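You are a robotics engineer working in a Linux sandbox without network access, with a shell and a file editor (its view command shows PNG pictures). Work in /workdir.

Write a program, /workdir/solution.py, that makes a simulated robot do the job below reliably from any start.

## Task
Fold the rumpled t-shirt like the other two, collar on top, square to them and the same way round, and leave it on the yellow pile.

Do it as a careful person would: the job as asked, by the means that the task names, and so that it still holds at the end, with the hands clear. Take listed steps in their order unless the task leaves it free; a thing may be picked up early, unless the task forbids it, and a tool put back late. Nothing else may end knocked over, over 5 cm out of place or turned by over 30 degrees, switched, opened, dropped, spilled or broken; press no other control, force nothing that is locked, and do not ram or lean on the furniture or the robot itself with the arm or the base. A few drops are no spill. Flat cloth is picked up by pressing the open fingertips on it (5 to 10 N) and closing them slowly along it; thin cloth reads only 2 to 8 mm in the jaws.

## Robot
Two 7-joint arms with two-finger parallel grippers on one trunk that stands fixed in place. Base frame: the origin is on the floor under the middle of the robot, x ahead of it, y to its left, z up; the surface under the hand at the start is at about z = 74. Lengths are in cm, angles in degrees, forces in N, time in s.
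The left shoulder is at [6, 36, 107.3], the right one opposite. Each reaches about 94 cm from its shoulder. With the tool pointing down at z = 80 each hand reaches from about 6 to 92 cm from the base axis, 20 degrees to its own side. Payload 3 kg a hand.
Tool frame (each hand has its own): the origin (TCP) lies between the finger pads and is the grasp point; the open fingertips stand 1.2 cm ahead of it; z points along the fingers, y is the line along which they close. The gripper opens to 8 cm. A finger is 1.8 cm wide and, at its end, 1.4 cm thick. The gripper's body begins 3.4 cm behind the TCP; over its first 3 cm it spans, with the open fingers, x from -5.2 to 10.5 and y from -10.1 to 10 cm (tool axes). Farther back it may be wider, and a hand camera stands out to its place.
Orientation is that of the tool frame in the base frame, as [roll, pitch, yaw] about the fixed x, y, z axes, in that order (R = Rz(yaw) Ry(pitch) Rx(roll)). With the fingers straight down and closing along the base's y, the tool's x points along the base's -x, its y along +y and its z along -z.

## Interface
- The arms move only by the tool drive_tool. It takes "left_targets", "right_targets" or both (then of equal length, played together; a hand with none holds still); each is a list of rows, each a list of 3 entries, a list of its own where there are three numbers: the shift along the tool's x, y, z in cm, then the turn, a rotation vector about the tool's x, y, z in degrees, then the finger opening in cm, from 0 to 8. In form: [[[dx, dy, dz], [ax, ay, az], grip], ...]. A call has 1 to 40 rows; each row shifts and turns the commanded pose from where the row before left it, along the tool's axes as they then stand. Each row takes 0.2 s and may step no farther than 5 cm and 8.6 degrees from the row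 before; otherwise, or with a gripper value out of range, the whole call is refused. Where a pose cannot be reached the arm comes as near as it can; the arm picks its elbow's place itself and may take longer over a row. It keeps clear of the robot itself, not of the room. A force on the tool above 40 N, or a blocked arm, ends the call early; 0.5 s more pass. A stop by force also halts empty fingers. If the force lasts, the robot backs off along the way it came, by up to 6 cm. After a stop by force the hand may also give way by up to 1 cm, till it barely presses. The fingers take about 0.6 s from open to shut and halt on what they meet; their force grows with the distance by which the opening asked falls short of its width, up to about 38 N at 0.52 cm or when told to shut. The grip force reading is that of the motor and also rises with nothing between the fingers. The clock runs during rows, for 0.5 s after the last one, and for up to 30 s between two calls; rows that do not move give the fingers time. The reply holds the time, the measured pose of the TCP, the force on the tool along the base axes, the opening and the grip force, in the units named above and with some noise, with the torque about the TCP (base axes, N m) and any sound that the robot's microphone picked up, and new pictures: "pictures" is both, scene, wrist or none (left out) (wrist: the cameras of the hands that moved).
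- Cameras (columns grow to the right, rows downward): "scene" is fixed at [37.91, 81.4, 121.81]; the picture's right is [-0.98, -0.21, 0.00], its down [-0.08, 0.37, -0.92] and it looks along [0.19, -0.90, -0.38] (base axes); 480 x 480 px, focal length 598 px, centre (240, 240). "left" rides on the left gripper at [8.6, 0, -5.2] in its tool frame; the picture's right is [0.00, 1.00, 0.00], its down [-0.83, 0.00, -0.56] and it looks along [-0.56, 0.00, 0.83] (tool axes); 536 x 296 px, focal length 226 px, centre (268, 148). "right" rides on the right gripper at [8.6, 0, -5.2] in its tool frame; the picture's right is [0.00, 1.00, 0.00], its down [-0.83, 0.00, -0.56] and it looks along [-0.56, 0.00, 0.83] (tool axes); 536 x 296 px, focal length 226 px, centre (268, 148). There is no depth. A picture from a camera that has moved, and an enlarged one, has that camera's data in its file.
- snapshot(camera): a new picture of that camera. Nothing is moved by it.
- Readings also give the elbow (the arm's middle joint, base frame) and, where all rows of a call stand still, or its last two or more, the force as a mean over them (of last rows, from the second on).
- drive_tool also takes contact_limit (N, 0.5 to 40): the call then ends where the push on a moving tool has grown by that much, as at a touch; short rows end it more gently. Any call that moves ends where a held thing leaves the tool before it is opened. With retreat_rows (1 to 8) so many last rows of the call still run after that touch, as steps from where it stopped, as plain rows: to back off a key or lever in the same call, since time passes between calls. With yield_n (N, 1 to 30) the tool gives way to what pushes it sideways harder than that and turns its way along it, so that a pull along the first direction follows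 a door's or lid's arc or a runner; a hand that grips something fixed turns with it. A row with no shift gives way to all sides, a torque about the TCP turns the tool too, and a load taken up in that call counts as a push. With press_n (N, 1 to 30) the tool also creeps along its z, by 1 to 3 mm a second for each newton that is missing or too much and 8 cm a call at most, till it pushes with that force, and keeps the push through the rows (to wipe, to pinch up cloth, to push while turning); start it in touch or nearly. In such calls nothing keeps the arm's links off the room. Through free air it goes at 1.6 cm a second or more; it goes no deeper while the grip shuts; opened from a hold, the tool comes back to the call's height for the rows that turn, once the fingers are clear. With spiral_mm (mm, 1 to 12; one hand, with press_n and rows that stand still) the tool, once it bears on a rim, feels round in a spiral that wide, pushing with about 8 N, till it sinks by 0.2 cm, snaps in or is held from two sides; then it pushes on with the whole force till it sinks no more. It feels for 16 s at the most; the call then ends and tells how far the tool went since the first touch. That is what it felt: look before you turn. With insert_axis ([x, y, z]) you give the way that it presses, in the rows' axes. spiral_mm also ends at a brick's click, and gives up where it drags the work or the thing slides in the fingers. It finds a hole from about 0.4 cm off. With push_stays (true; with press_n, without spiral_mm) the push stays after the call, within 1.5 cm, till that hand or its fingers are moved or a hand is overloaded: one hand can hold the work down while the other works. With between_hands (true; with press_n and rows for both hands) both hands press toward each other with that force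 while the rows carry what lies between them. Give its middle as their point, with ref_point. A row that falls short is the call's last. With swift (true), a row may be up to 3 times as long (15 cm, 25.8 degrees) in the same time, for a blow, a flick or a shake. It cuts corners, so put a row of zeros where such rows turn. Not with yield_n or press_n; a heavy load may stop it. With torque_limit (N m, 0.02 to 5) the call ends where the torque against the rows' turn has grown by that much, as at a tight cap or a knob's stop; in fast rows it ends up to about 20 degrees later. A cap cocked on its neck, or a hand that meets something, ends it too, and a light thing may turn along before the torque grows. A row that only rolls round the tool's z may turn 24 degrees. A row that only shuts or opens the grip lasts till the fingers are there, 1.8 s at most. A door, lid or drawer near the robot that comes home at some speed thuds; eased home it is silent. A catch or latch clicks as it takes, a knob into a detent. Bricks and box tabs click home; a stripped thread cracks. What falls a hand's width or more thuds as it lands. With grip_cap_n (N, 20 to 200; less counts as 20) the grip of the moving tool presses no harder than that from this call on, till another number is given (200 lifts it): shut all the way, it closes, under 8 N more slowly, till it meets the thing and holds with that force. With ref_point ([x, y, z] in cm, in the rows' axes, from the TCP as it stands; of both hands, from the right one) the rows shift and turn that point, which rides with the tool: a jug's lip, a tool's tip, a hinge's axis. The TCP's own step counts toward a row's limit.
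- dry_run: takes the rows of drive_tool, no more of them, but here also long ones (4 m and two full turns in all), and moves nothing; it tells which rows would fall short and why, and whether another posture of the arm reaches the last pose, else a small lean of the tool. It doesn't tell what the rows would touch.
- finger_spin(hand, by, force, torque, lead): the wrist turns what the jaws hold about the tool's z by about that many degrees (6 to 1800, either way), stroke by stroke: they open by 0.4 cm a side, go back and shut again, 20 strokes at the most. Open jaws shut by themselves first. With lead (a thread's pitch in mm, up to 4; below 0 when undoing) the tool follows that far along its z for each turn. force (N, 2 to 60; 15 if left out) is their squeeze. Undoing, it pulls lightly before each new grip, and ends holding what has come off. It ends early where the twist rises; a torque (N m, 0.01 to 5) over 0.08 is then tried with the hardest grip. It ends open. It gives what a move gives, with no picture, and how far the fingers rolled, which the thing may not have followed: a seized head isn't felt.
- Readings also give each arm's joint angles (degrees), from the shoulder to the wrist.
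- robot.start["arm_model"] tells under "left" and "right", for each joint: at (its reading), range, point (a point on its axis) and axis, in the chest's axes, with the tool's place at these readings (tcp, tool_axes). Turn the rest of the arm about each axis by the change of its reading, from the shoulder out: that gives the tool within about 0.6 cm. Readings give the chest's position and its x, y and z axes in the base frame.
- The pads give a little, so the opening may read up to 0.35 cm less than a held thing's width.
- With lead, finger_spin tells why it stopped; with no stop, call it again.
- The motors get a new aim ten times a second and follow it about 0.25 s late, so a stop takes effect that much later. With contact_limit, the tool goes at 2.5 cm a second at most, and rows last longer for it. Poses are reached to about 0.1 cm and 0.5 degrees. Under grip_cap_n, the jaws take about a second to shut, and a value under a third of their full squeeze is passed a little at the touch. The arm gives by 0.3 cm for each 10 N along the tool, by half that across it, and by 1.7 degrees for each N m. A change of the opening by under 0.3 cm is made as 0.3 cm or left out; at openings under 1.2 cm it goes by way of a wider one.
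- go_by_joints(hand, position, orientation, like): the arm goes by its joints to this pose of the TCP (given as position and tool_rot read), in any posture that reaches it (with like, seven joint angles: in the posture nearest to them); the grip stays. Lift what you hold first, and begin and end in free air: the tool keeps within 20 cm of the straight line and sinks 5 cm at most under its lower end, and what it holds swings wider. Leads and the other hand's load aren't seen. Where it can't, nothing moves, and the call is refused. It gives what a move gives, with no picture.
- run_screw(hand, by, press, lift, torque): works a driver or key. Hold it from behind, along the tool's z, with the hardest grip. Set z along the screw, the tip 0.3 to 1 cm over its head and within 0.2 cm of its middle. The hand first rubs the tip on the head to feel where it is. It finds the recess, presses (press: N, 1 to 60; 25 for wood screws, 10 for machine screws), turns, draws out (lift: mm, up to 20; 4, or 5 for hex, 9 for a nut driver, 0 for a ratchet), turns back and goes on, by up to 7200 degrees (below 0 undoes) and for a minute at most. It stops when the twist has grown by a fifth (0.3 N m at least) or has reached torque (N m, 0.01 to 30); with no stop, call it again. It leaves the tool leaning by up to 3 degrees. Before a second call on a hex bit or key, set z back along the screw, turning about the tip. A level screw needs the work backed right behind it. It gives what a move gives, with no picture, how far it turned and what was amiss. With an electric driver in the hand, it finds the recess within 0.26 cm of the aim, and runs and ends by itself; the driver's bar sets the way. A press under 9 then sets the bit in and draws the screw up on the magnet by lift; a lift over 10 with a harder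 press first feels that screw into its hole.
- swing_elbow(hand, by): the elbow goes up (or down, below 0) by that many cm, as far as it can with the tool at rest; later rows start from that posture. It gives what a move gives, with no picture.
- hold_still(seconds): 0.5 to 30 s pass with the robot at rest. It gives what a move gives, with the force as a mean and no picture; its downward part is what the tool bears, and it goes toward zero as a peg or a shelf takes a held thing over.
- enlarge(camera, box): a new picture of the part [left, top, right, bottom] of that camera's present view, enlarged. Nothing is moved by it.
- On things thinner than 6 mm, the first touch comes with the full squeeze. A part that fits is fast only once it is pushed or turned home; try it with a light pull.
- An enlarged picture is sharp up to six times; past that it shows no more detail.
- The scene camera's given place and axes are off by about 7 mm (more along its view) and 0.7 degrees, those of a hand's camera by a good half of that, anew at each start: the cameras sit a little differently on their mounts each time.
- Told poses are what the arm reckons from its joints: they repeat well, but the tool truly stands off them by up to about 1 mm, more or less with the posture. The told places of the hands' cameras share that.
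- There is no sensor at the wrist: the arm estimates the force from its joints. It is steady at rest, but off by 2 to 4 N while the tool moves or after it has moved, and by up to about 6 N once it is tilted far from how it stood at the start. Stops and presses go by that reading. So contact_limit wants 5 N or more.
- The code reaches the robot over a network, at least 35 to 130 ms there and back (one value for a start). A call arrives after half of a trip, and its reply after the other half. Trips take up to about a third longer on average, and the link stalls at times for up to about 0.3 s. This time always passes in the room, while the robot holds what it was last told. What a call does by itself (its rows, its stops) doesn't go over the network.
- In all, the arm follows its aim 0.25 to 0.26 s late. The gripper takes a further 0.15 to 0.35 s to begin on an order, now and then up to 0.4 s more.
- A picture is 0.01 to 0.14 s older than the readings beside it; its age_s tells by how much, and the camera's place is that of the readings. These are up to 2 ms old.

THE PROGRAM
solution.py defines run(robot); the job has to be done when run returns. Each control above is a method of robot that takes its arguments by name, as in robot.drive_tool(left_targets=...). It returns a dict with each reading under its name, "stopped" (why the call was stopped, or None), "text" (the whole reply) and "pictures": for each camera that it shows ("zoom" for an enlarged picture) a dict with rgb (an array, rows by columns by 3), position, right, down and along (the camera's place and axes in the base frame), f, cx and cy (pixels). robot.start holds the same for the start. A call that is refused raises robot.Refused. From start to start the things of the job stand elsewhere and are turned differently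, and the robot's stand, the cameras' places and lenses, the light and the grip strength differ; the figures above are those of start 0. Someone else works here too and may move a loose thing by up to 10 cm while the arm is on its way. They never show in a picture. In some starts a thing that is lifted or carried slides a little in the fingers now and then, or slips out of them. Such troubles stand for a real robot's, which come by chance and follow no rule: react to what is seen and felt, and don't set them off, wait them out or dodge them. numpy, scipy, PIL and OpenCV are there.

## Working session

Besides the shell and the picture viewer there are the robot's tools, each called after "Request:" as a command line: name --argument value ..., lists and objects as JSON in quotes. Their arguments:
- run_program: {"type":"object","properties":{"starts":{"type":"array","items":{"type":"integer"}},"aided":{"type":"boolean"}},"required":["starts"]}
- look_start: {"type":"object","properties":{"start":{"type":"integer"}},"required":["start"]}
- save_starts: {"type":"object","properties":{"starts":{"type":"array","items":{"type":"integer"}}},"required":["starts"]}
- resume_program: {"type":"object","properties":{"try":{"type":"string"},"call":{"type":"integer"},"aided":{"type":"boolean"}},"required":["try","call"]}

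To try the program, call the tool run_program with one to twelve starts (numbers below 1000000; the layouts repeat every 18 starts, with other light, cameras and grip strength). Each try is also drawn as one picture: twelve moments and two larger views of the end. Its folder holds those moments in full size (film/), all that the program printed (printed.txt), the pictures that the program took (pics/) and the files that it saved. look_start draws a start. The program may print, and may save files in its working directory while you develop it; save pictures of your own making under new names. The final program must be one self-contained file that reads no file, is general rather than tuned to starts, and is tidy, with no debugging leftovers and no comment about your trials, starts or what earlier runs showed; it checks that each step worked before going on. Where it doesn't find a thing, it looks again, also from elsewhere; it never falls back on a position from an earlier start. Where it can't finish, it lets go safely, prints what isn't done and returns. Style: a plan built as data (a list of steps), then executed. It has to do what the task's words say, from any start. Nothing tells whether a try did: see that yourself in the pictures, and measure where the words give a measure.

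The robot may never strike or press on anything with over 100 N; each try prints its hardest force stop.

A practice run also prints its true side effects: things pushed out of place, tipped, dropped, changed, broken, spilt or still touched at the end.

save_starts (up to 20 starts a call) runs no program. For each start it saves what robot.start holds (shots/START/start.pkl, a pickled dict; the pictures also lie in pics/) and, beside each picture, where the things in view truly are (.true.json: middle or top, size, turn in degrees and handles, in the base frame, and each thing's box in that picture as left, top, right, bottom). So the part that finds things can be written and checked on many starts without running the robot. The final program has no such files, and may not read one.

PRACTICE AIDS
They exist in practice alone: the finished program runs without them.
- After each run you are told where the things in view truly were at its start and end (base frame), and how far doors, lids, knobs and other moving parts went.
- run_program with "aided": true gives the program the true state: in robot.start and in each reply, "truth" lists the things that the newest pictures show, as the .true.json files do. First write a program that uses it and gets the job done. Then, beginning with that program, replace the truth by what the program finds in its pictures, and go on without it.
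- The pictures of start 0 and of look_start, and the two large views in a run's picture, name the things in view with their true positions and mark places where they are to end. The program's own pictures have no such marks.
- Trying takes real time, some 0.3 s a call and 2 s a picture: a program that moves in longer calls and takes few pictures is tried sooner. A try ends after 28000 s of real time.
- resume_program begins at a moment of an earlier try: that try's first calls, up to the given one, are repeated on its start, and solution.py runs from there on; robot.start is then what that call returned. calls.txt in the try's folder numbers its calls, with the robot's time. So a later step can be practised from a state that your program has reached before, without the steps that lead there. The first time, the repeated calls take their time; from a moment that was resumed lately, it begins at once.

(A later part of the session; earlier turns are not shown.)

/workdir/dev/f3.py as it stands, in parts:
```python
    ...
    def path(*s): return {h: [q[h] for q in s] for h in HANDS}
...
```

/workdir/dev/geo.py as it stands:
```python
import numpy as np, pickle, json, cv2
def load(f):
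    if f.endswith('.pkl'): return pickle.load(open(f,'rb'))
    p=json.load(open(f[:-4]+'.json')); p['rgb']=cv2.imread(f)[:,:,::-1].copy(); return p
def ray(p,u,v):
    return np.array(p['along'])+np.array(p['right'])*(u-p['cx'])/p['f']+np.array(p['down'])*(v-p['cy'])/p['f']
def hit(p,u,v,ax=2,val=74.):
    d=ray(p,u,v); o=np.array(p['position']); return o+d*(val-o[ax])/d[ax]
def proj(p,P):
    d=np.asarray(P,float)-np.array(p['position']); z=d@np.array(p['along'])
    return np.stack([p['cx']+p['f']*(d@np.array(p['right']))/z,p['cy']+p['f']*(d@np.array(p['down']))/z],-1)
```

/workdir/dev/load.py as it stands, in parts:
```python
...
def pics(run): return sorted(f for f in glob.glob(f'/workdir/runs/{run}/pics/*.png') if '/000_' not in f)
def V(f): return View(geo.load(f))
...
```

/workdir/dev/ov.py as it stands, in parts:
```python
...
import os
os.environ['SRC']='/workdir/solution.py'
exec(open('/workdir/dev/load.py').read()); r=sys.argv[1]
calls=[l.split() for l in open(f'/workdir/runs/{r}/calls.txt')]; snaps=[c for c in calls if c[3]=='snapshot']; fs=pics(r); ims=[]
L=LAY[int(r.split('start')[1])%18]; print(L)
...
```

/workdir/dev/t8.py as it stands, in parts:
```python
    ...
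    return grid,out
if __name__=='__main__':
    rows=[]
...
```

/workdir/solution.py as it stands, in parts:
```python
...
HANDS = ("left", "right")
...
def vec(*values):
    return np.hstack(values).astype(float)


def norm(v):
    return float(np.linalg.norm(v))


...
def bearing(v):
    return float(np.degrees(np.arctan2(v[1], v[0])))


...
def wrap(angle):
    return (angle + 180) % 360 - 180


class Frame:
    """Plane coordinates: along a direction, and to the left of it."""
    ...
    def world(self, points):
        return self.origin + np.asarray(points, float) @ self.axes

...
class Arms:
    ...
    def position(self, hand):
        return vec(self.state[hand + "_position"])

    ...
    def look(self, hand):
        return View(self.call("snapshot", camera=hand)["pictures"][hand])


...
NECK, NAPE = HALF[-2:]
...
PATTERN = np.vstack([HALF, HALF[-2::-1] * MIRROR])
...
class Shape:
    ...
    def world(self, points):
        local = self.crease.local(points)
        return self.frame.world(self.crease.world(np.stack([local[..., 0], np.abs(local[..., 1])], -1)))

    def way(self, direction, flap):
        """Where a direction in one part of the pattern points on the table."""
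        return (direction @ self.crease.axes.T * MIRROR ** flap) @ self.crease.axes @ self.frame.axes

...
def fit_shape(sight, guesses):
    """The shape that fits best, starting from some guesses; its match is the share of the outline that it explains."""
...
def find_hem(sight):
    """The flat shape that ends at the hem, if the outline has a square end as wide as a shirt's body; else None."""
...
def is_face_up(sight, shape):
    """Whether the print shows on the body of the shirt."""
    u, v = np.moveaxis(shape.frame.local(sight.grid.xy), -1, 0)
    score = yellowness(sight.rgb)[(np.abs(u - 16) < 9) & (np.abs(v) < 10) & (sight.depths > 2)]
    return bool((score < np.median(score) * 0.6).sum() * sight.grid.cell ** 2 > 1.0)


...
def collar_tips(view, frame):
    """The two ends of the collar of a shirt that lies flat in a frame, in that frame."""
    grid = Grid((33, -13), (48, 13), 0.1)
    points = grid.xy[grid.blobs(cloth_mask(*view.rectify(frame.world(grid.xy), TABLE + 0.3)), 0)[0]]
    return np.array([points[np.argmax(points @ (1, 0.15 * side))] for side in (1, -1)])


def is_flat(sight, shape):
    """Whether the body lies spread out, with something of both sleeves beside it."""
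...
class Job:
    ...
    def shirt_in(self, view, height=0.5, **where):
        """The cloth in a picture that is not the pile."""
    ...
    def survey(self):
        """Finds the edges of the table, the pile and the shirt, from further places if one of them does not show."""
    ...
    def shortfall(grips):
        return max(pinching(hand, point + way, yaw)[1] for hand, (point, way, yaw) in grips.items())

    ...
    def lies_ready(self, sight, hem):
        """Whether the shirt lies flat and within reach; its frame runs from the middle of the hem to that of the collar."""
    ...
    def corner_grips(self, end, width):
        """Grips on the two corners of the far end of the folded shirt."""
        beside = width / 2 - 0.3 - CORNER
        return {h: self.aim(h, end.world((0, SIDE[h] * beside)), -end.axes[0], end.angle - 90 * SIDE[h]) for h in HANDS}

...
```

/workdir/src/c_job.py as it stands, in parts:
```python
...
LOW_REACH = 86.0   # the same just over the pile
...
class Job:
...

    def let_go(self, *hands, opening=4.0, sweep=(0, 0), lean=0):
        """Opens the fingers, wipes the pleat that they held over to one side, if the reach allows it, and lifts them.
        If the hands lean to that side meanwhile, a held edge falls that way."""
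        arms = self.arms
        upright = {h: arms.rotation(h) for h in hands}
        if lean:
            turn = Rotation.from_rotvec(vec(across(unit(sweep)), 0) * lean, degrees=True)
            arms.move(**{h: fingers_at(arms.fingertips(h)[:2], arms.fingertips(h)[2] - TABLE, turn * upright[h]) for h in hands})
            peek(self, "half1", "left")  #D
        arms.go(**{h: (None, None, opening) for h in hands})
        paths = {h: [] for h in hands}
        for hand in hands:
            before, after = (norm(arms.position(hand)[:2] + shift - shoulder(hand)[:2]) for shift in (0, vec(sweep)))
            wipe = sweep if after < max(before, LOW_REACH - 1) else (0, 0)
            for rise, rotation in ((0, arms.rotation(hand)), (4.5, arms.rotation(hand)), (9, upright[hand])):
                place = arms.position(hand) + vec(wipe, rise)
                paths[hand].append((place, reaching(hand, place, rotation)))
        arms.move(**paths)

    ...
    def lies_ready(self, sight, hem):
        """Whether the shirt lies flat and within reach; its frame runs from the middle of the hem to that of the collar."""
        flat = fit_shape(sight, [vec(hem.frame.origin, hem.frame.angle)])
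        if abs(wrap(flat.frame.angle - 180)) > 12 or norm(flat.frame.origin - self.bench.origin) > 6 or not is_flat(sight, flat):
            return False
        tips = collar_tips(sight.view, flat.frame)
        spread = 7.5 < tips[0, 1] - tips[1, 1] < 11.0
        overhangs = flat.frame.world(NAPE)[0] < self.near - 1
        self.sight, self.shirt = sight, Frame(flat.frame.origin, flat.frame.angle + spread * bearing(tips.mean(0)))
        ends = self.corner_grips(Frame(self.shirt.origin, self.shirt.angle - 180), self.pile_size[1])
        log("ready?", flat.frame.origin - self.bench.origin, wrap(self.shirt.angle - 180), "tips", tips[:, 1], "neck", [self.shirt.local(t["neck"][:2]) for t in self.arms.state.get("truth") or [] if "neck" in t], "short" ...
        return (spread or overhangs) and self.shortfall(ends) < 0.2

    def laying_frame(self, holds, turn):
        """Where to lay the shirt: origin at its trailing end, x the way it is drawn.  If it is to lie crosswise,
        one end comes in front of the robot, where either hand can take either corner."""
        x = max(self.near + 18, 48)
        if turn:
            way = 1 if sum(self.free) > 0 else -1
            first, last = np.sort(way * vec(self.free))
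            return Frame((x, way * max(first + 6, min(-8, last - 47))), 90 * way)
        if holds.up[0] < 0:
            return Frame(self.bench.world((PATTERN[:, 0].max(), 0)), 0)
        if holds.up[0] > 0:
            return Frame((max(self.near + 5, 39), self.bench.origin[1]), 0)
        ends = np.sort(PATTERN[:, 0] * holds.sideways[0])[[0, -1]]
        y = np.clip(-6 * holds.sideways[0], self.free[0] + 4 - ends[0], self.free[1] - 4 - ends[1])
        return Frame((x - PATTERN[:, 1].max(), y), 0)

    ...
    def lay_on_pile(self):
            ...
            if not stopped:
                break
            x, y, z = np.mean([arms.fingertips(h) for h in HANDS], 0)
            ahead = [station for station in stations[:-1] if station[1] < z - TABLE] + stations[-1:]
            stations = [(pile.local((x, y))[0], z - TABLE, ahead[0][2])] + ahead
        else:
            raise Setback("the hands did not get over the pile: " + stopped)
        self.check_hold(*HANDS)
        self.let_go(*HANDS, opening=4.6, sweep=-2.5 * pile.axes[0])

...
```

View /workdir/view/m.png

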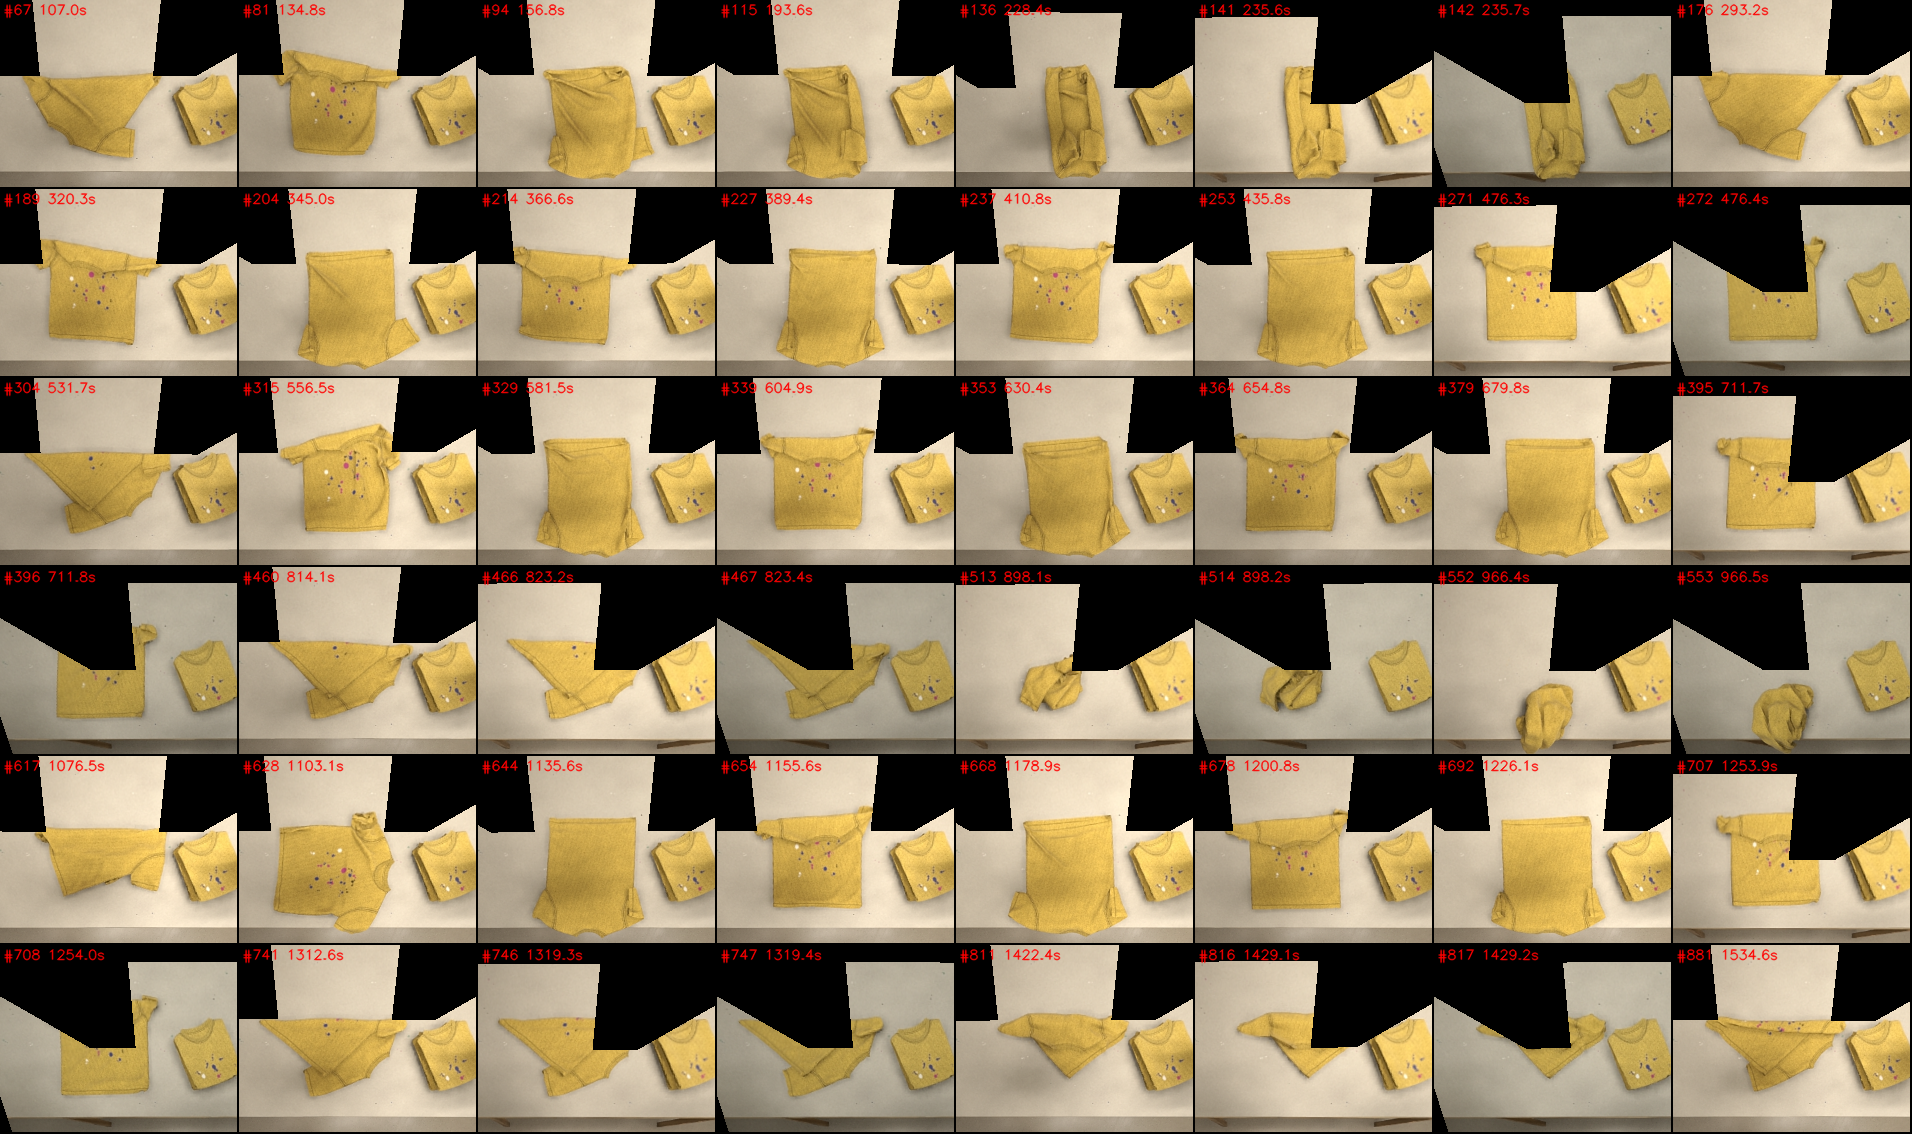

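```bash
cd /workdir && sed -n '/^class Job/,/    # ---- holding/p' solution.py; sed -n '/^def pinching/,/^class /p;/^def collar_tips/,/^def is_flat/p;/^def find_hem/,/^def collar_tips/p' solution.py; cat dev/load.py | head -40
```

```text
class Job:
    def __init__(self, robot):
        self.arms = Arms(robot)
        self.near = self.right = self.left = None        # edges of the table
        self.pile = self.pile_size = self.collar = None  # frame and size of the pile, and where its collar lies in it
        self.pile_home = None                            # the frame that the pile had, if it had to be fetched
        self.away = self.free = self.bench = None        # side and span of the free table, and where to fold on it
        self.middle = self.sight = self.shirt = None     # where the shirt is, its last picture, its frame when flat
        self.first = self.half_width = self.line = None  # the side folded first, how far in, the second fold's line
        self.folded = self.length = self.width = None    # far end and size of the folded shirt
        self.allowance = 0.0                             # how much longer than the pile the shirt is to be folded
        self.was_over_pile = False

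    # ---- looking

    def table_view(self, view, height, cell=0.2, around=None, radius=16):
        """A picture as a map of the table: grid, colours, cloth, and the cells of the table top that are in view."""
        low, high = vec(self.near - 3, self.right + 1), vec(self.near + 68, self.left + 3)
        if around is not None:
            low, high = np.maximum(low, around - radius), np.minimum(high, around + radius)
        grid = Grid(low, high, cell)
        rgb, seen = view.rectify(grid.xy, TABLE + height)
        seen &= (grid.xy[..., 0] > self.near + 0.5) & (grid.xy[..., 1] < self.left - 0.5)
        return grid, rgb, cloth_mask(rgb, seen), seen

    def shirt_in(self, view, height=0.5, **where):
        """The cloth in a picture that is not the pile."""
        grid, rgb, cloth, seen = self.table_view(view, height, **where)
        pile = self.pile.world(corners(self.pile_size + 2.5))
        shade = [view.origin[:2] + (pile - view.origin[:2]) * (view.origin[2] - TABLE - height) / (view.origin[2] - TABLE - z)
                 for z in (0, PILE_TOP)]
        seen &= ~grid.fill(cv2.convexHull(np.float32(np.vstack(shade)))[:, 0])
        blobs = grid.blobs(cloth & seen)
        if not blobs:
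            raise Undone("the shirt is not in view")
        return Sight(view, grid, rgb, blobs[0], seen)

    def pile_distance(self, points):
        return (np.abs(self.pile.local(points)) - self.pile_size / 2).max(-1)

    def survey(self):
        """Finds the edges of the table, the pile and the shirt, from further places if one of them does not show."""
        for x, y in ((42, 25), (38, 42), (47, 14)):
            self.withdraw({h: (vec(x, y * SIDE[h], TABLE + 50), tool(0, -18), OPEN) for h in HANDS})
            views = [self.arms.look(h) for h in HANDS]
            if not self.pile:
                self.near, self.right, self.left = table_edges(views)
            (grid, _, left, seen_left), (_, _, right, seen_right) = (self.table_view(view, 3.0, 0.3) for view in views)
            cloth = np.where(seen_left & ((grid.xy[..., 1] > 0) | ~seen_right), left, right)
            bare = self.tell_pile([grid.xy[blob] for blob in grid.blobs(cloth, 200)], grid.cell)
            loose = grid.blobs(cloth & (self.pile_distance(grid.xy) > 3), 80) if self.pile else []
            if loose:
                break
        if not self.pile or not (loose or self.was_over_pile):
            raise Setback("the shirt and the pile were not both seen")
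        self.middle = grid.xy[loose[0]].mean(0) if loose else self.pile.origin
        edge = self.pile.world(corners(self.pile_size))[:, 1]
        self.away = 1 if min(self.left, 45) - edge.max() > edge.min() - max(self.right, -45) else -1
        self.free = (edge.max(), self.left) if self.away > 0 else (self.right, edge.min())
        if loose and bare:
            self.find_pile()
        self.bench = min((Frame((x, y), 180) for x in np.arange(self.near + 33, self.near + 48) for y in np.arange(*self.free)),
                         key=self.awkwardness)

    def tell_pile(self, pieces, cell):
        """Takes a square piece of cloth for the pile, near its former place if it had one; returns whether there is one."""
        for points in pieces:
            frame, size = rectangle(points)
            known = self.pile and norm(frame.origin - self.pile.origin) < 15 and np.abs(size - self.pile_size).max() < 2.5
            if len(points) * cell ** 2 > 0.87 * np.prod(size) and (known or not self.pile):
                self.pile, self.pile_size = frame, size
                return True
        return False

    def look_at_pile(self, height, beside=0):
        """A close picture of the pile, and the places that it covers at that height."""
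        view = self.look_down("right" if self.pile.origin[1] < 0 else "left", self.pile.origin + vec(0, beside), 32)
        grid, _, cloth, _ = self.table_view(view, height, 0.15, self.pile.origin, 28)
        pieces = [grid.xy[blob] for blob in grid.blobs(cloth, 150)]
        if not pieces:
            raise Undone("the pile is not where it was")
        return view, min(pieces, key=lambda points: norm(points.mean(0) - self.pile.origin))

    def find_pile(self):
        """Measures the bare pile; the x of its frame points to the collar."""
        for beside in (0, 0, 6, -6):
            view, points = self.look_at_pile(3.0, beside)
            frame, size = rectangle(points)
            moved, self.pile = norm(frame.origin - self.pile.origin), frame
            for end in (frame, Frame(frame.origin, wrap(frame.angle + 180))):
                collar = find_collar([view], end, 3.2)
                if collar is not None and moved < 4 and np.abs(size - self.pile_size).max() < 2.5:
                    self.pile, self.pile_size, self.collar = end, size, collar
                    return
        raise Undone("the collar of the pile was not seen")

    def awkwardness(self, frame):
        """How badly a place of the flat shirt suits the table, the pile, the room to draw it out and the reach of the arms."""
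        rim = frame.world(densely(PATTERN, 4))
        faults = [0.6 * (self.near + 2 - rim[:, 0].min()), rim[:, 1].max() + 2 - self.left, self.right + 2 - rim[:, 1].min(),
                  4 - self.pile_distance(rim).min(), 74 - frame.origin[0]]
        faults += [norm(frame.world((u, v * SIDE[h])) - shoulder(h)[:2]) - reach
                   for h in HANDS for u, v, reach in ((2.5, -7, 80.0), (31, 23, 81.0))]
        return np.sum(np.maximum(faults, 0) ** 2) + 0.1 * norm(frame.origin - vec(74, 0))

    def spot(self, margin):
        """The y nearest to the robot's middle that has this much free table on both sides."""
        low, high = self.free[0] + margin, self.free[1] - margin
        return float(np.clip(0, low, high)) if low < high else (low + high) / 2

    def aside(self, hand):
        """A way point out of the other hand's way."""
        return vec(61, self.spot(20) + 40 * SIDE[hand], TABLE + 21), tool(), OPEN

    def withdraw(self, goals):
        """Draws the empty hands apart, back and up, and then to {hand: way point}."""
        arms, paths = self.arms, {}
        for hand, goal in goals.items():
            x, y, z = arms.position(hand)
            clear = vec(np.clip(x - 3, 45, 58), y + 10 * SIDE[hand], max(z, TABLE + 22))
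            paths[hand] = [(clear, reaching(hand, clear, arms.rotation(hand)), OPEN), goal] if z < TABLE + 30 else [(None,), goal]
        try:
            arms.travel(**paths)
        except OutOfReach:
            if min(arms.position(h)[2] for h in goals) < TABLE + 15:
                raise
            for hand, (position, rotation, opening) in goals.items():
                arms.go_by_joints(hand, position, rotation)
                arms.go(**{hand: (None, None, opening)})
        arms.unwind()

    def look_down(self, hand, point, height):
        """Takes a picture from over a point of the table."""
        place = vec(min(point[0] - 8, self.near + 18, 52), point[1], TABLE + height)
        self.withdraw({hand: (place, reaching(hand, place, tool(0, -16)), OPEN), OTHER[hand]: self.aside(OTHER[hand])})
        return self.arms.look(hand)

    def overview(self, thickness=0.5, height=47):
        """Looks at the shirt with the hand on whose side it lies."""
        sight = self.shirt_in(self.look_down("left" if self.middle[1] > -5 else "right", self.middle, height), thickness)
        self.middle = sight.points.mean(0)
        return sight

    # ---- holding
def pinching(hand, point, yaw, least=0):
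    """The rotation for a pinch, which keeps the ends of both fingers level, and by how much it falls short."""
    away = heading(yaw) @ (point - shoulder(hand)[:2]) > 0
    for tilt in range(least, 25, 3) if away else range(least, -34, -3):
        rotation = tool(yaw, tilt)
        short = stretch(hand, *fingers_at(point, 0, rotation)) - ARM_LENGTH
        if short < 0:
            break
    return rotation, short if abs(wrap(yaw - easy_yaw(hand, point))) < 155 else 99.0


# ---------------------------------------------------------------- arms

class Arms:
def find_hem(sight):
    """The flat shape that ends at the hem, if the outline has a square end as wide as a shirt's body; else None."""
    points, found = sight.grid.xy[::2, ::2][sight.mask[::2, ::2]], []
    for angle in range(0, 360, 2):
        turned = Frame((0, 0), angle)
        u, v = turned.local(points).T
        end = np.percentile(u, 0.5)
        beside = v[u < end + 17]
        right, left = np.percentile(beside, [0.5, 99.5])
        if 26.5 < left - right < 35 and u.max() - end > 27:
            fill = len(beside) * (2 * sight.grid.cell) ** 2 / (17 * (left - right))
            found.append((fill, *turned.world((end, (left + right) / 2)), angle))
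    return Shape(max(found)[1:]) if found and max(found)[0] > 0.9 else None


def is_face_up(sight, shape):
    """Whether the print shows on the body of the shirt."""
    u, v = np.moveaxis(shape.frame.local(sight.grid.xy), -1, 0)
    score = yellowness(sight.rgb)[(np.abs(u - 16) < 9) & (np.abs(v) < 10) & (sight.depths > 2)]
    return bool((score < np.median(score) * 0.6).sum() * sight.grid.cell ** 2 > 1.0)


def edge_agrees(sight, shape, points, tolerance=1.3):
    """The share of these points of the pattern's edge that lie on the outline, of those in view."""
    places = shape.world(points)
    places = places[sight.in_view(places)]
    return float(np.mean(np.abs(sight.depth(places)) < tolerance)) if len(places) else 1.0


def collar_tips(view, frame):
def collar_tips(view, frame):
    """The two ends of the collar of a shirt that lies flat in a frame, in that frame."""
    grid = Grid((33, -13), (48, 13), 0.1)
    points = grid.xy[grid.blobs(cloth_mask(*view.rectify(frame.world(grid.xy), TABLE + 0.3)), 0)[0]]
    return np.array([points[np.argmax(points @ (1, 0.15 * side))] for side in (1, -1)])


def is_flat(sight, shape):
import sys,glob,json,re,os,pickle
sys.path.insert(0,'/workdir/dev')
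import geo
from PIL import Image
for _f in sorted(glob.glob(os.environ.get('SRC','/workdir/src/*.py'))): exec(compile(open(_f).read(),_f,'exec'))
np.set_printoptions(precision=1,suppress=True,linewidth=200)
def pics(run): return sorted(f for f in glob.glob(f'/workdir/runs/{run}/pics/*.png') if '/000_' not in f)
def V(f): return View(geo.load(f))
def up(im): return np.ascontiguousarray(np.clip(im,0,255).astype(np.uint8)[::-1,::-1])
def tile(ims,cols,out='/workdir/view/m.png'):
    h=max(i.shape[0] for i in ims); w=max(i.shape[1] for i in ims); rows=(len(ims)+cols-1)//cols
    W=np.zeros((rows*(h+2),cols*(w+2),3),np.uint8)
    for k,i in enumerate(ims): W[k//cols*(h+2):k//cols*(h+2)+i.shape[0],k%cols*(w+2):k%cols*(w+2)+i.shape[1]]=i
    Image.fromarray(W).save(out)
def label(im,t):
    cv2.putText(im,str(t),(3,14),cv2.FONT_HERSHEY_SIMPLEX,.45,(255,0,0),1,cv2.LINE_AA); return im
def P(run,n=None):
    fs=sorted(glob.glob(f'/workdir/runs/{run}/p[0-9]*.pkl'))
    if n is None: return fs
    return pickle.load(open(fs[n] if n<0 else glob.glob(f'/workdir/runs/{run}/p{n:03d}_*.pkl')[0],'rb'))
def tshirt(p):
    for t in p.get('truth') or []:
        if 'own_corners' in t: return t
def topdown(p,centre=None,r=32,cell=.17,z=74.4,marks=True):
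    t=tshirt(p)
    if centre is None: centre=vec(t['centre'][:2])
    g=Grid(centre-r,centre+r,cell); rgb,seen=View(p).rectify(g.xy,z); im=np.clip(rgb,0,255).astype(np.uint8)
    if t and marks:
        for q,c in zip(t['own_corners']+[t['neck']],[(255,0,0),(255,0,0),(0,0,255),(0,0,255),(0,160,0)]):
            i=g.index(vec(q[:2])); cv2.circle(im,(int(i[1]),int(i[0])),3,c,-1)
    return up(im)
def mkjob(run,n=None):
    j=Job.__new__(Job); f=sorted(glob.glob(f'/workdir/runs/{run}/job*.pkl')); f=f[0] if n is None else [g for g in f if g.endswith('%03d.pkl'%n)][0]
    j.__dict__.update({k: (Frame(*v[1:]) if isinstance(v, tuple) and isinstance(v[0], str) else v) for k, v in pickle.load(open(f,'rb')).items()})
    if isinstance(j.pile,tuple): j.pile,j.pile_size=Frame(j.pile[0],wrap(2*bearing(j.pile[2]))/2),j.pile[1][::-1]
    return j
def canvas(p,c,r=32,cell=.17,z=74.4):
    G=Grid(c-r,c+r,cell); return G,np.clip(View(p).rectify(G.xy,z)[0],0,255).astype(np.uint8)
def dots(im,G,pts,col=(0,0,255),r=0):
    for q in G.index(np.array(pts).reshape(-1,2)): cv2.circle(im,(int(round(q[1])),int(round(q[0]))),r,col,-1)
```

```bash
cd /workdir && cat > dev/ready.py <<'EOF'
# ready.py RUN_start... : replays survey and the test lies_ready on the saved overviews
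import os
os.environ.setdefault('SRC','/workdir/solution.py')
exec(open('/workdir/dev/load.py').read())
def replay(r):
    calls=[l.split() for l in open(f'/workdir/runs/{r}/calls.txt')]; snaps=[c for c in calls if c[3]=='snapshot']; fs=pics(r)
    it=iter(fs); j=Job.__new__(Job)
    class A:
        def look(s,h): return V(next(it))
    for k in 'near right left pile pile_size collar pile_home away free bench middle sight shirt'.split(): setattr(j,k,None)
    j.arms=A(); j.withdraw=lambda g:None; j.was_over_pile=False; j.survey()
    out=[f'{r} L{int(r.split("start")[1])%18} near {j.near:.1f} bench {j.bench.origin} pile {j.pile_size}']
    for n,(c,f) in enumerate(zip(snaps,fs)):
        v=V(f)
        if n<3 or v.origin[2]<118 or (n+1<len(fs) and float(snaps[n+1][1])-float(c[1])<.6) or float(c[1])-float(snaps[n-1][1])<.6: continue
        try:
            sight=j.shirt_in(v,.5); hem=find_hem(sight)
            if not hem or is_face_up(sight,hem): continue
            flat=fit_shape(sight,[vec(hem.frame.origin,hem.frame.angle)])
            if abs(wrap(flat.frame.angle-180))>30: continue
            ok=j.lies_ready(sight,hem); tips=collar_tips(sight.view,flat.frame)
            sh=Frame(flat.frame.origin,flat.frame.angle+(7.5<tips[0,1]-tips[1,1]<11)*bearing(tips.mean(0)))
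            ends=j.corner_grips(Frame(sh.origin,sh.angle-180),j.pile_size[1])
            out.append(f'  {c[1]:>7} {"OK " if ok else "rej"} org {flat.frame.origin} ang {wrap(flat.frame.angle-180):5.1f} d {norm(flat.frame.origin-j.bench.origin):4.1f} flat {int(is_flat(sight,flat))} tips {tips[0,1]-tips[1,1]:4.1f} u {tips[:,0]} nape {flat.frame.world(NAPE)[0]-j.near:5.1f} short {j.shortfall(ends):5.2f}')
        except Exception as e: out.append(f'  {c[1]} {e!r}')
    return '\n'.join(out)
if __name__=='__main__':
    from multiprocessing import Pool
    rs=[os.path.basename(d) for a in sys.argv[1:] for d in sorted(glob.glob('/workdir/runs/'+a+'*'))]
    with Pool(4) as p:
        for t in p.imap(replay,rs): print(t,flush=True)
EOF
nproc; time OMP_NUM_THREADS=1 python3 dev/ready.py 049_ 044_ 043_ 2>&1 | tee view/ready_old.txt
```

```text
2
049_start226 L10 near 30.0 bench [74.  -0.4] pile [22.2 18.5]
    399.3 OK  org [73.1  0. ] ang   1.8 d  1.0 flat 1 tips 10.1 u [42.7 42.7] nape   2.0 short -6.48
    582.1 rej org [73.7 -4.4] ang  -5.5 d  4.0 flat 0 tips  8.9 u [40.9 42.1] nape   2.7 short -3.59
    609.5 OK  org [72.3 -0.8] ang  -0.4 d  1.7 flat 1 tips  9.5 u [42.6 42.8] nape   1.1 short -6.74
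049_start227 L11 near 46.0 bench [84.   3.4] pile [22.2 18.6]
    156.8 OK  org [82.9  5.1] ang   6.2 d  1.9 flat 1 tips  7.2 u [40.4 40. ] nape  -4.0 short  0.07
    345.0 rej org [84.9  5. ] ang   0.8 d  1.8 flat 1 tips 13.3 u [42.5 41.2] nape  -2.3 short  0.82
    389.4 rej org [85.5  3.4] ang  -1.2 d  1.5 flat 1 tips  9.6 u [42.5 42.4] nape  -1.7 short  0.52
    435.8 rej org [85.5  3.7] ang   2.7 d  1.5 flat 1 tips  9.6 u [43.  41.8] nape  -1.7 short  1.04
    581.5 rej org [85.5  5.4] ang   1.9 d  2.5 flat 1 tips  8.2 u [43. 42.] nape  -1.6 short  2.09
    630.4 rej org [85.3  5.6] ang   5.7 d  2.5 flat 1 tips  0.0 u [43.3 43.3] nape  -1.7 short  2.31
    679.8 rej org [85.3  3.6] ang   2.6 d  1.3 flat 1 tips  8.6 u [42.8 41.9] nape  -1.9 short  1.03
   1135.6 rej org [84.9  4.3] ang   0.4 d  1.2 flat 1 tips  9.9 u [43.  42.5] nape  -2.3 short  0.25
   1178.9 rej org [84.8  5.2] ang   5.4 d  1.9 flat 1 tips  0.0 u [42.9 42.9] nape  -2.2 short  1.64
   1226.1 rej org [85.   5.1] ang   4.5 d  1.9 flat 1 tips  0.7 u [42.9 42.9] nape  -2.1 short  1.60
049_start228 L12 near 35.2 bench [79.2  6.7] pile [22.7 18.8]
    105.3 OK  org [79.1  7.1] ang   1.2 d  0.4 flat 1 tips 10.4 u [43.5 43.4] nape   2.7 short -0.11
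049_start229 L13 near 40.4 bench [83.4  1.9] pile [22.1 18.3]
    115.5 OK  org [83.2  1.1] ang  -1.4 d  0.8 flat 1 tips 10.4 u [43.1 43.6] nape   1.6 short -0.16
    131.2 OK  org [83.2  1.1] ang  -1.5 d  0.8 flat 1 tips 10.4 u [43.1 43.6] nape   1.6 short -0.17
    146.6 OK  org [83.2  1.1] ang  -1.3 d  0.8 flat 1 tips 10.2 u [43.1 43.7] nape   1.6 short -0.17
    329.8 OK  org [83.7  0.3] ang  -0.4 d  1.5 flat 1 tips 10.5 u [43.2 43.3] nape   2.1 short -0.04
049_start230 L14 near 25.6 bench [72.6 16. ] pile [22.1 18.5]
    660.5 rej org [75.1 16.2] ang   3.2 d  2.5 flat 0 tips  5.7 u [41.4 41.5] nape   8.4 short -0.16
    683.8 rej org [71.4 16.1] ang   3.3 d  1.2 flat 0 tips 10.6 u [40.7 42. ] nape   4.7 short -0.24
    948.5 rej org [71.  6.] ang -16.2 d 10.2 flat 0 tips  0.6 u [41.2 41.2] nape   5.9 short -7.17
    973.3 OK  org [72.1 16. ] ang   1.4 d  0.5 flat 1 tips  9.5 u [42.5 42.6] nape   5.3 short -0.19
049_start231 L15 near 44.8 bench [83.8  3.3] pile [21.7 18. ]
    114.5 OK  org [83.4  1.9] ang  -0.7 d  1.4 flat 1 tips 16.9 u [42.1 40.4] nape  -2.6 short -0.09
049_start232 L16 near 30.0 bench [74.   0.3] pile [22.  18.3]
    221.0 OK  org [74.   0.4] ang   2.6 d  0.1 flat 1 tips 10.1 u [43.1 43.1] nape   2.8 short -5.37
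049_start233 L17 near 45.2 bench [83.2  3.9] pile [22.3 18.4]
    149.5 OK  org [83.3  2.8] ang  -0.3 d  1.1 flat 1 tips 15.8 u [41.  39.9] nape  -3.1 short -0.04
049_start234 L0 near 30.4 bench [74.4 13.3] pile [22.  18.4]
    108.2 OK  org [75.2 14. ] ang   4.1 d  1.0 flat 1 tips  9.4 u [43.2 42.9] nape   3.7 short -0.07
049_start235 L1 near 30.0 bench [74.  11.1] pile [21.8 18.4]
    129.7 rej org [73.7 12.9] ang   2.7 d  1.8 flat 0 tips  9.5 u [41.6 42. ] nape   2.5 short -0.39
    153.0 OK  org [73.5 11.4] ang   4.6 d  0.6 flat 1 tips  9.1 u [41.7 41.4] nape   2.4 short -0.83
049_start236 L2 near 35.2 bench [79.2 -0.4] pile [21.9 18.6]
    148.1 OK  org [78.2  0. ] ang   1.1 d  1.1 flat 1 tips 10.0 u [43.1 43.3] nape   1.8 short -1.91
049_start237 L3 near 34.8 bench [ 74.8 -15.4] pile [21.9 18.4]
    150.4 OK  org [ 74.5 -15.5] ang   0.6 d  0.4 flat 1 tips  9.9 u [42.6 42.2] nape  -1.5 short -0.45
044_start212 L14 near 25.6 bench [72.6 16.2] pile [21.9 18.2]
    197.8 rej org [73.4 16.4] ang   2.1 d  0.8 flat 0 tips 10.0 u [39.6 39.9] nape   6.6 short -0.15
    221.4 rej org [75.4 16.4] ang   3.8 d  2.8 flat 0 tips 10.6 u [43.1 42.3] nape   8.7 short -0.11
    265.3 OK  org [73.7 17.3] ang   0.4 d  1.5 flat 1 tips 10.1 u [42.6 42.2] nape   6.9 short -0.14
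044_start213 L15 near 45.2 bench [83.2  3.8] pile [22.5 18.6]
    130.8 OK  org [83.1  3.8] ang  -1.4 d  0.1 flat 1 tips 10.9 u [40.7 40.9] nape  -3.3 short -0.08
044_start214 L16 near 30.0 bench [74. -0.] pile [22.1 18.5]
    105.9 OK  org [73.5  0.8] ang  -3.0 d  0.9 flat 1 tips  9.5 u [42.3 42.4] nape   2.4 short -6.03
    379.9 OK  org [72.8 -0.9] ang  -1.8 d  1.5 flat 1 tips 10.6 u [43.  43.4] nape   1.6 short -6.33
044_start215 L17 near 45.2 bench [83.2  4. ] pile [22.3 18.3]
    102.2 OK  org [81.6  3.8] ang   4.0 d  1.7 flat 1 tips  0.5 u [40.8 40.8] nape  -4.7 short -0.20
044_start216 L0 near 30.0 bench [75.  12.5] pile [22.  18.4]
    157.8 rej org [74.8 11.1] ang   0.9 d  1.4 flat 0 tips  8.5 u [42.4 42.2] nape   3.6 short -0.25
    187.0 OK  org [73.7 11.4] ang  -1.7 d  1.7 flat 1 tips  9.5 u [42.8 42.8] nape   2.5 short -1.22
    442.6 OK  org [73.9 11.1] ang   0.8 d  1.8 flat 1 tips  9.3 u [43.7 43.2] nape   2.7 short -0.71
    473.3 rej org [73.8 15.7] ang   2.1 d  3.5 flat 0 tips  9.5 u [43.5 43. ] nape   2.6 short -0.13
    676.5 OK  org [74.5 12.9] ang   1.8 d  0.6 flat 1 tips 10.2 u [42.8 42.6] nape   3.4 short -0.42
044_start217 L1 near 30.0 bench [75.  12.6] pile [21.9 18.4]
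    104.0 OK  org [75.2 12.1] ang  -2.2 d  0.5 flat 1 tips  9.5 u [42.8 43.1] nape   4.0 short -0.16
044_start218 L2 near 36.0 bench [80.   0.1] pile [21.7 18.4]
    207.1 OK  org [80.9 -1.5] ang  -2.1 d  1.9 flat 1 tips 10.3 u [43.  43.1] nape   3.7 short -0.05
044_start219 L3 near 35.2 bench [ 75.2 -15.2] pile [22.9 19.1]
    177.9 OK  org [ 75.5 -16.4] ang  -3.1 d  1.2 flat 1 tips  9.9 u [43.6 43.6] nape  -0.8 short -0.30
    701.7 OK  org [ 76.  -17.6] ang  -1.3 d  2.5 flat 1 tips 10.6 u [44.1 43.4] nape  -0.3 short -0.12
    736.1 rej org [ 76.7 -12.3] ang  -0.8 d  3.3 flat 0 tips 10.9 u [44.6 44.1] nape   0.4 short -0.04
044_start220 L4 near 40.4 bench [83.4  0.3] pile [22.3 18.6]
    148.0 rej org [83.5 -0.6] ang   2.6 d  0.9 flat 0 tips 10.6 u [43.6 43.1] nape   1.9 short -0.05
    175.1 rej org [83.   1.8] ang   4.9 d  1.6 flat 0 tips 10.6 u [43.5 43. ] nape   1.6 short -0.22
    222.8 rej org [83.2  0.4] ang   4.5 d  0.2 flat 0 tips 10.6 u [43.8 43.2] nape   1.8 short -0.05
    250.1 rej org [83.   2.1] ang   7.9 d  1.9 flat 0 tips 10.7 u [43.7 43. ] nape   1.8 short  0.10
    405.7 OK  org [83.   0.5] ang   0.2 d  0.4 flat 1 tips 10.5 u [43.3 43.4] nape   1.4 short -0.11
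044_start221 L5 near 24.8 bench [71.8  3.8] pile [22.4 18.6]
    214.0 OK  org [71.4  3.5] ang  -0.6 d  0.5 flat 1 tips  9.3 u [43.1 43. ] nape   5.4 short -6.53
044_start222 L6 near 30.4 bench [73.4 15.5] pile [22.  18.2]
    158.5 rej org [72.8 15.7] ang  -3.2 d  0.6 flat 0 tips 10.1 u [40.5 40.2] nape   1.3 short -0.49
    180.8 rej org [72.5 14.1] ang  -2.5 d  1.6 flat 0 tips 10.2 u [41.3 41.2] nape   1.0 short -0.75
    225.3 OK  org [73.9 15.8] ang   5.6 d  0.6 flat 1 tips 10.2 u [44.1 43.9] nape   2.5 short -0.32
    257.7 rej org [74.2 15.7] ang   5.6 d  0.9 flat 0 tips 10.4 u [44.3 44.1] nape   2.8 short -0.11
    270.9 rej org [74.2 15.6] ang   5.7 d  0.8 flat 0 tips 10.5 u [44.3 44.1] nape   2.8 short -0.17
    284.4 rej org [74.2 15.6] ang   5.5 d  0.8 flat 0 tips 10.6 u [44.3 44.1] nape   2.8 short -0.20
044_start223 L7 near 35.6 bench [77.6 11.6] pile [22.3 18.6]
    299.2 OK  org [77.9 13.1] ang  -3.0 d  1.5 flat 1 tips  9.8 u [42.9 43.4] nape   1.2 short -0.22
043_start200 L2 near 35.6 bench [79.6  0.1] pile [22.2 18.7]
    148.5 OK  org [79.8  1.1] ang   0.0 d  1.1 flat 1 tips  9.5 u [42.9 43.1] nape   3.0 short -0.24
043_start201 L3 near 35.6 bench [ 75.6 -15.7] pile [22.1 18.6]
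    189.3 OK  org [ 75.9 -16. ] ang  -0.6 d  0.4 flat 1 tips 10.3 u [43.5 43.6] nape  -0.9 short -0.34
    223.2 rej org [ 76.3 -10.4] ang   0.9 d  5.4 flat 0 tips 10.1 u [43.8 43.8] nape  -0.5 short -0.49
043_start202 L4 near 40.0 bench [83.   0.4] pile [22.3 18.8]
    250.2 OK  org [82.8 -1. ] ang  -3.0 d  1.4 flat 1 tips  9.4 u [43.5 44.1] nape   1.7 short -0.07
    564.6 OK  org [81.7  1.2] ang   2.4 d  1.5 flat 1 tips 10.8 u [43.2 42.9] nape   0.5 short -0.20
043_start203 L5 near 25.2 bench [72.2  4. ] pile [22.7 18.9]
    289.9 OK  org [72.2  3.9] ang  -0.6 d  0.2 flat 1 tips  9.8 u [42.8 42.6] nape   5.8 short -5.69
    322.0 rej org [72.3  9.7] ang   2.8 d  5.6 flat 0 tips 10.1 u [43.2 42.5] nape   5.9 short -2.11
043_start204 L6 near 30.4 bench [73.4 15.2] pile [21.9 18.2]
    104.1 rej org [73.7 15.5] ang   1.9 d  0.4 flat 0 tips  8.7 u [41.9 41.8] nape   2.1 short -0.38
    139.1 rej org [73.7 17.3] ang   2.4 d  2.1 flat 0 tips  8.9 u [43. 43.] nape   2.1 short -0.48
    185.0 OK  org [73.4 14.3] ang   0.1 d  0.9 flat 1 tips  9.5 u [41.8 41.6] nape   1.8 short -0.27
    462.5 rej org [74.2 16.9] ang   3.5 d  1.9 flat 0 tips  9.9 u [43.1 42.5] nape   2.7 short -0.11
    487.5 OK  org [72.4 15.7] ang   2.8 d  1.1 flat 1 tips 10.2 u [43.6 43. ] nape   0.9 short -0.33
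    522.5 rej org [72.8 15. ] ang   2.6 d  0.6 flat 0 tips 10.4 u [43.6 43.2] nape   1.3 short -0.45
    807.3 rej org [73.4 15.1] ang  -8.2 d  0.0 flat 0 tips 10.0 u [39.5 39.2] nape   2.2 short -0.64
    829.6 rej org [72.  15.4] ang  -8.4 d  1.5 flat 0 tips 10.0 u [39.9 39.4] nape   0.8 short -0.94
    872.1 OK  org [73.  15.8] ang   3.1 d  0.8 flat 1 tips  9.8 u [41.8 41.6] nape   1.5 short -0.48
043_start205 L7 near 34.8 bench [76.8 12.8] pile [21.8 18.3]
    168.9 rej org [73.9 14.7] ang   3.0 d  3.4 flat 0 tips  0.5 u [40.5 40.5] nape  -2.0 short -0.05
    191.9 rej org [76.6 12.4] ang  -7.8 d  0.5 flat 0 tips  9.3 u [42.3 42. ] nape   1.0 short -0.42
    235.7 OK  org [76.4 13.7] ang   0.8 d  1.0 flat 1 tips 10.1 u [42.7 42.9] nape   0.4 short -0.02
    519.9 OK  org [75.2 14.6] ang   0.9 d  2.3 flat 1 tips  9.9 u [42.7 42.6] nape  -0.8 short -0.05
    553.4 rej org [74.8 19.7] ang   5.3 d  7.1 flat 0 tips 10.1 u [42.7 42. ] nape  -1.0 short -0.01
    889.2 OK  org [75.7 14.1] ang   1.2 d  1.6 flat 1 tips  9.8 u [42.6 42.6] nape  -0.3 short -0.23
    923.7 rej org [74.5 21.1] ang   7.7 d  8.5 flat 0 tips 10.1 u [42.6 41.4] nape  -1.1 short  0.92
   1193.9 OK  org [74.3 15. ] ang  -2.5 d  3.3 flat 1 tips  9.6 u [42.7 42.7] nape  -1.6 short -0.42
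043_start206 L8 near 40.4 bench [79.4 10.6] pile [22.  18.2]
    167.6 OK  org [79.3  9.4] ang  -0.9 d  1.1 flat 1 tips 10.1 u [42.4 41.8] nape  -2.3 short -0.15
043_start207 L9 near 40.4 bench [81.4  3.8] pile [22.1 18.3]
    288.3 OK  org [81.5  3.3] ang  -0.6 d  0.5 flat 1 tips 10.2 u [43.3 43.1] nape  -0.1 short -0.07
043_start208 L10 near 30.4 bench [74.4  0. ] pile [21.9 18.2]
    131.9 OK  org [76.7  0.3] ang   3.4 d  2.3 flat 1 tips  9.9 u [42.8 43.5] nape   5.2 short -2.85
043_start209 L11 near 45.2 bench [83.2  4.3] pile [22.4 18.8]
    107.1 rej org [82.8  4.6] ang  -3.1 d  0.5 flat 0 tips 11.1 u [40.  41.4] nape  -3.5 short -0.07
    134.1 rej org [80.8  4.5] ang  -0.3 d  2.4 flat 0 tips 10.1 u [39.5 40.6] nape  -5.6 short -0.12
    247.1 OK  org [82.7  6.6] ang   1.9 d  2.4 flat 1 tips 10.8 u [40.7 40.4] nape  -3.7 short -0.23
043_start210 L12 near 35.2 bench [79.2  7.1] pile [22.1 18.3]
    108.7 OK  org [79.5  8.1] ang   2.6 d  1.0 flat 1 tips 10.3 u [43.6 43.8] nape   3.1 short -0.27
043_start211 L13 near 40.4 bench [82.4  2.1] pile [21.8 18. ]
    105.2 OK  org [84.1  3.2] ang  -0.4 d  2.0 flat 1 tips  9.5 u [43.1 42.9] nape   2.5 short -0.10
real	0m50.482s
user	1m36.398s
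sys	0m2.777s
```

```bash
cd /workdir && python3 - <<'EOF'
p='src/c_job.py'; s=open(p).read()
def rep(a,b):
    global s
    assert s.count(a)==1,(a,s.count(a)); s=s.replace(a,b)
rep("""        self.allowance = 0.0                             # how much longer than the pile the shirt is to be folded
""","""        self.allowance = 0.0                             # how much longer than the pile the shirt is to be folded
        self.nearer = 0.0                                # how much nearer than the bench the shirt is to be laid
""")
rep('''        """Whether the shirt lies flat and within reach; its frame runs from the middle of the hem to that of the collar."""
''','''        """Whether the shirt lies flat and within reach; its frame runs from the middle of the hem to that of the collar.
        If the hem lies too far away, the shirt is to be laid nearer the next time."""
''')
rep("""        return (spread or overhangs) and self.shortfall(ends) < 0.2
""","""        if self.shortfall(ends) > 0.2:
            self.nearer = min(self.nearer + 1.2, 2.0)
            return False
        return spread or overhangs
""")
rep("self.bench.world((PATTERN[:, 0].max(), 0))","self.bench.world((PATTERN[:, 0].max() + self.nearer, 0))")
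rep("def let_go(self, *hands, opening=4.0, sweep=(0, 0), lean=0):","def let_go(self, *hands, opening=4.0, sweep=(0, 0), lean=0, glide=0):")
rep('''        If the hands lean to that side meanwhile, a held edge falls that way."""''',
    '''        If the hands lean to that side meanwhile, a held edge falls that way; they glide on by so many wipes as they rise."""''')
rep("""            wipe = sweep if after < max(before, LOW_REACH - 1) else (0, 0)
            for rise, rotation in ((0, arms.rotation(hand)), (4.5, arms.rotation(hand)), (9, upright[hand])):
                place = arms.position(hand) + vec(wipe, rise)
""","""            wipe = vec(sweep) * (after < max(before, LOW_REACH - 1))
            for rise, rotation in ((0, arms.rotation(hand)), (4.5, arms.rotation(hand)), (9, upright[hand])):
                place = arms.position(hand) + vec(wipe * (1 + glide * (rise > 0)), rise)
""")
rep("self.let_go(*HANDS, opening=4.6, sweep=-2.5 * pile.axes[0])","self.let_go(*HANDS, opening=4.6, sweep=-2.5 * pile.axes[0], glide=1)")
open(p,'w').write(s)
EOF
bash dev/final.sh; diff old/final_3.py solution.py; grep -n -A3 "^def vec" solution.py; sed -n 30,200p dev/mock.py | tail -n 32 | cut -c1-220
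```

```text
UNUSED run 1413
1431 lines; longest 130 over 130: 0
64f297f22a6b58e859caad0072826f5e  solution.py
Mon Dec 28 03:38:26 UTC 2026
730a731
>         self.nearer = 0.0                                # how much nearer than the bench the shirt is to be laid
954c955
<     def let_go(self, *hands, opening=4.0, sweep=(0, 0), lean=0):
---
>     def let_go(self, *hands, opening=4.0, sweep=(0, 0), lean=0, glide=0):
956c957
<         If the hands lean to that side meanwhile, a held edge falls that way."""
---
>         If the hands lean to that side meanwhile, a held edge falls that way; they glide on by so many wipes as they rise."""
966c967
<             wipe = sweep if after < max(before, LOW_REACH - 1) else (0, 0)
---
>             wipe = vec(sweep) * (after < max(before, LOW_REACH - 1))
968c969
<                 place = arms.position(hand) + vec(wipe, rise)
---
>                 place = arms.position(hand) + vec(wipe * (1 + glide * (rise > 0)), rise)
1080c1081,1082
<         """Whether the shirt lies flat and within reach; its frame runs from the middle of the hem to that of the collar."""
---
>         """Whether the shirt lies flat and within reach; its frame runs from the middle of the hem to that of the collar.
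>         If the hem lies too far away, the shirt is to be laid nearer the next time."""
1089c1091,1094
<         return (spread or overhangs) and self.shortfall(ends) < 0.2
---
>         if self.shortfall(ends) > 0.2:
>             self.nearer = min(self.nearer + 1.2, 2.0)
>             return False
>         return spread or overhangs
1100c1105
<             return Frame(self.bench.world((PATTERN[:, 0].max(), 0)), 0)
---
>             return Frame(self.bench.world((PATTERN[:, 0].max() + self.nearer, 0)), 0)
1353c1358
<         self.let_go(*HANDS, opening=4.6, sweep=-2.5 * pile.axes[0])
---
>         self.let_go(*HANDS, opening=4.6, sweep=-2.5 * pile.axes[0], glide=1)
34:def vec(*values):
35-    return np.hstack(values).astype(float)
36-
37-
        return r
    setattr(Job,name,g)
    for i,s in enumerate(PLAN): PLAN[i]=tuple(g if x is f else x for x in s)
def hanging_length(*a): return 49.
def put(shape,face):
    SC['shape']=shape; SC['face']=face
    G=Grid((0,-100),(110,90),.2); SC['polys']=[G.outline(shape.layers(G.xy).max(0)>0)]
    SC['spots']=[disc(shape.frame.world(p),1) for p in ((22,2),(18,-3),(25,-4))] if face else []
def low(j,holder,margin): SC['polys']=[disc(vec(max(j.near+13,46),j.spot(17)+4*SIDE[holder]),7)]
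def diag(j,*a):
    put(Shape(vec(min(j.near+36,78)-10.7,j.middle[1]-14,45.6,46,4.6)),False); SC['face0']=not parity
def laid(j,holds,turn):
    f=j.laying_frame(holds,turn); up=holds.up; ang=f.angle-bearing(up); face=SC.pop('face0',SC['face'])
    right=(holds.sideways[1]>0)==face     # left hand on the wearer's right
    mirror=-1 if turn else 1
    if up[0]: face=(right==(mirror>0))==(up[0]>0); o=f.world((0,0)) if up[0]>0 else f.world((42.3,0))
    else: ang=f.angle+90*holds.sideways[0]; o=f.world((25.4,0))
    put(Shape(vec(o,ang)),face)
def fold1(j): put(Shape(vec(SC['shape'].frame.origin,SC['shape'].frame.angle,180*(j.first>0),-9.1)),False)
def fold2(j): SC['polys']=[rect(SC['shape'].frame,0,42,9.1)]
def half(j): SC['polys']=[rect(SC['shape'].frame,20.5,42.7,9.1)]
def onpile(j): SC['polys']=[]; SC['top']=[rect(PILE,-11,11,9.1)]
wrapm('take_lowest_point',low); wrapm('lay_out',None,diag); wrapm('lay',None,laid); wrapm('fold_first_side',None,fold1); wrapm('fold_second_side',None,fold2); wrapm('fold_in_half',None,half); wrapm('lay_on_pile',None,onp
def slid(j,goal,tilt):
    PILE.origin=vec(goal)
    if SC['top']: onpile(j)
wrapm('slide_pile',None,slid)
def top_height(*a): return 7
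def find_collar(view,frame,h): return vec(4.1,0) if abs(wrap(frame.angle-PILE.angle))<90 else None
def collar_tips(view,frame): return np.array([[42,4.6],[42,-4.6]])
SETBACKS=1
R=Robot(); run(R); print('sim time %.0f'%R.t)
```

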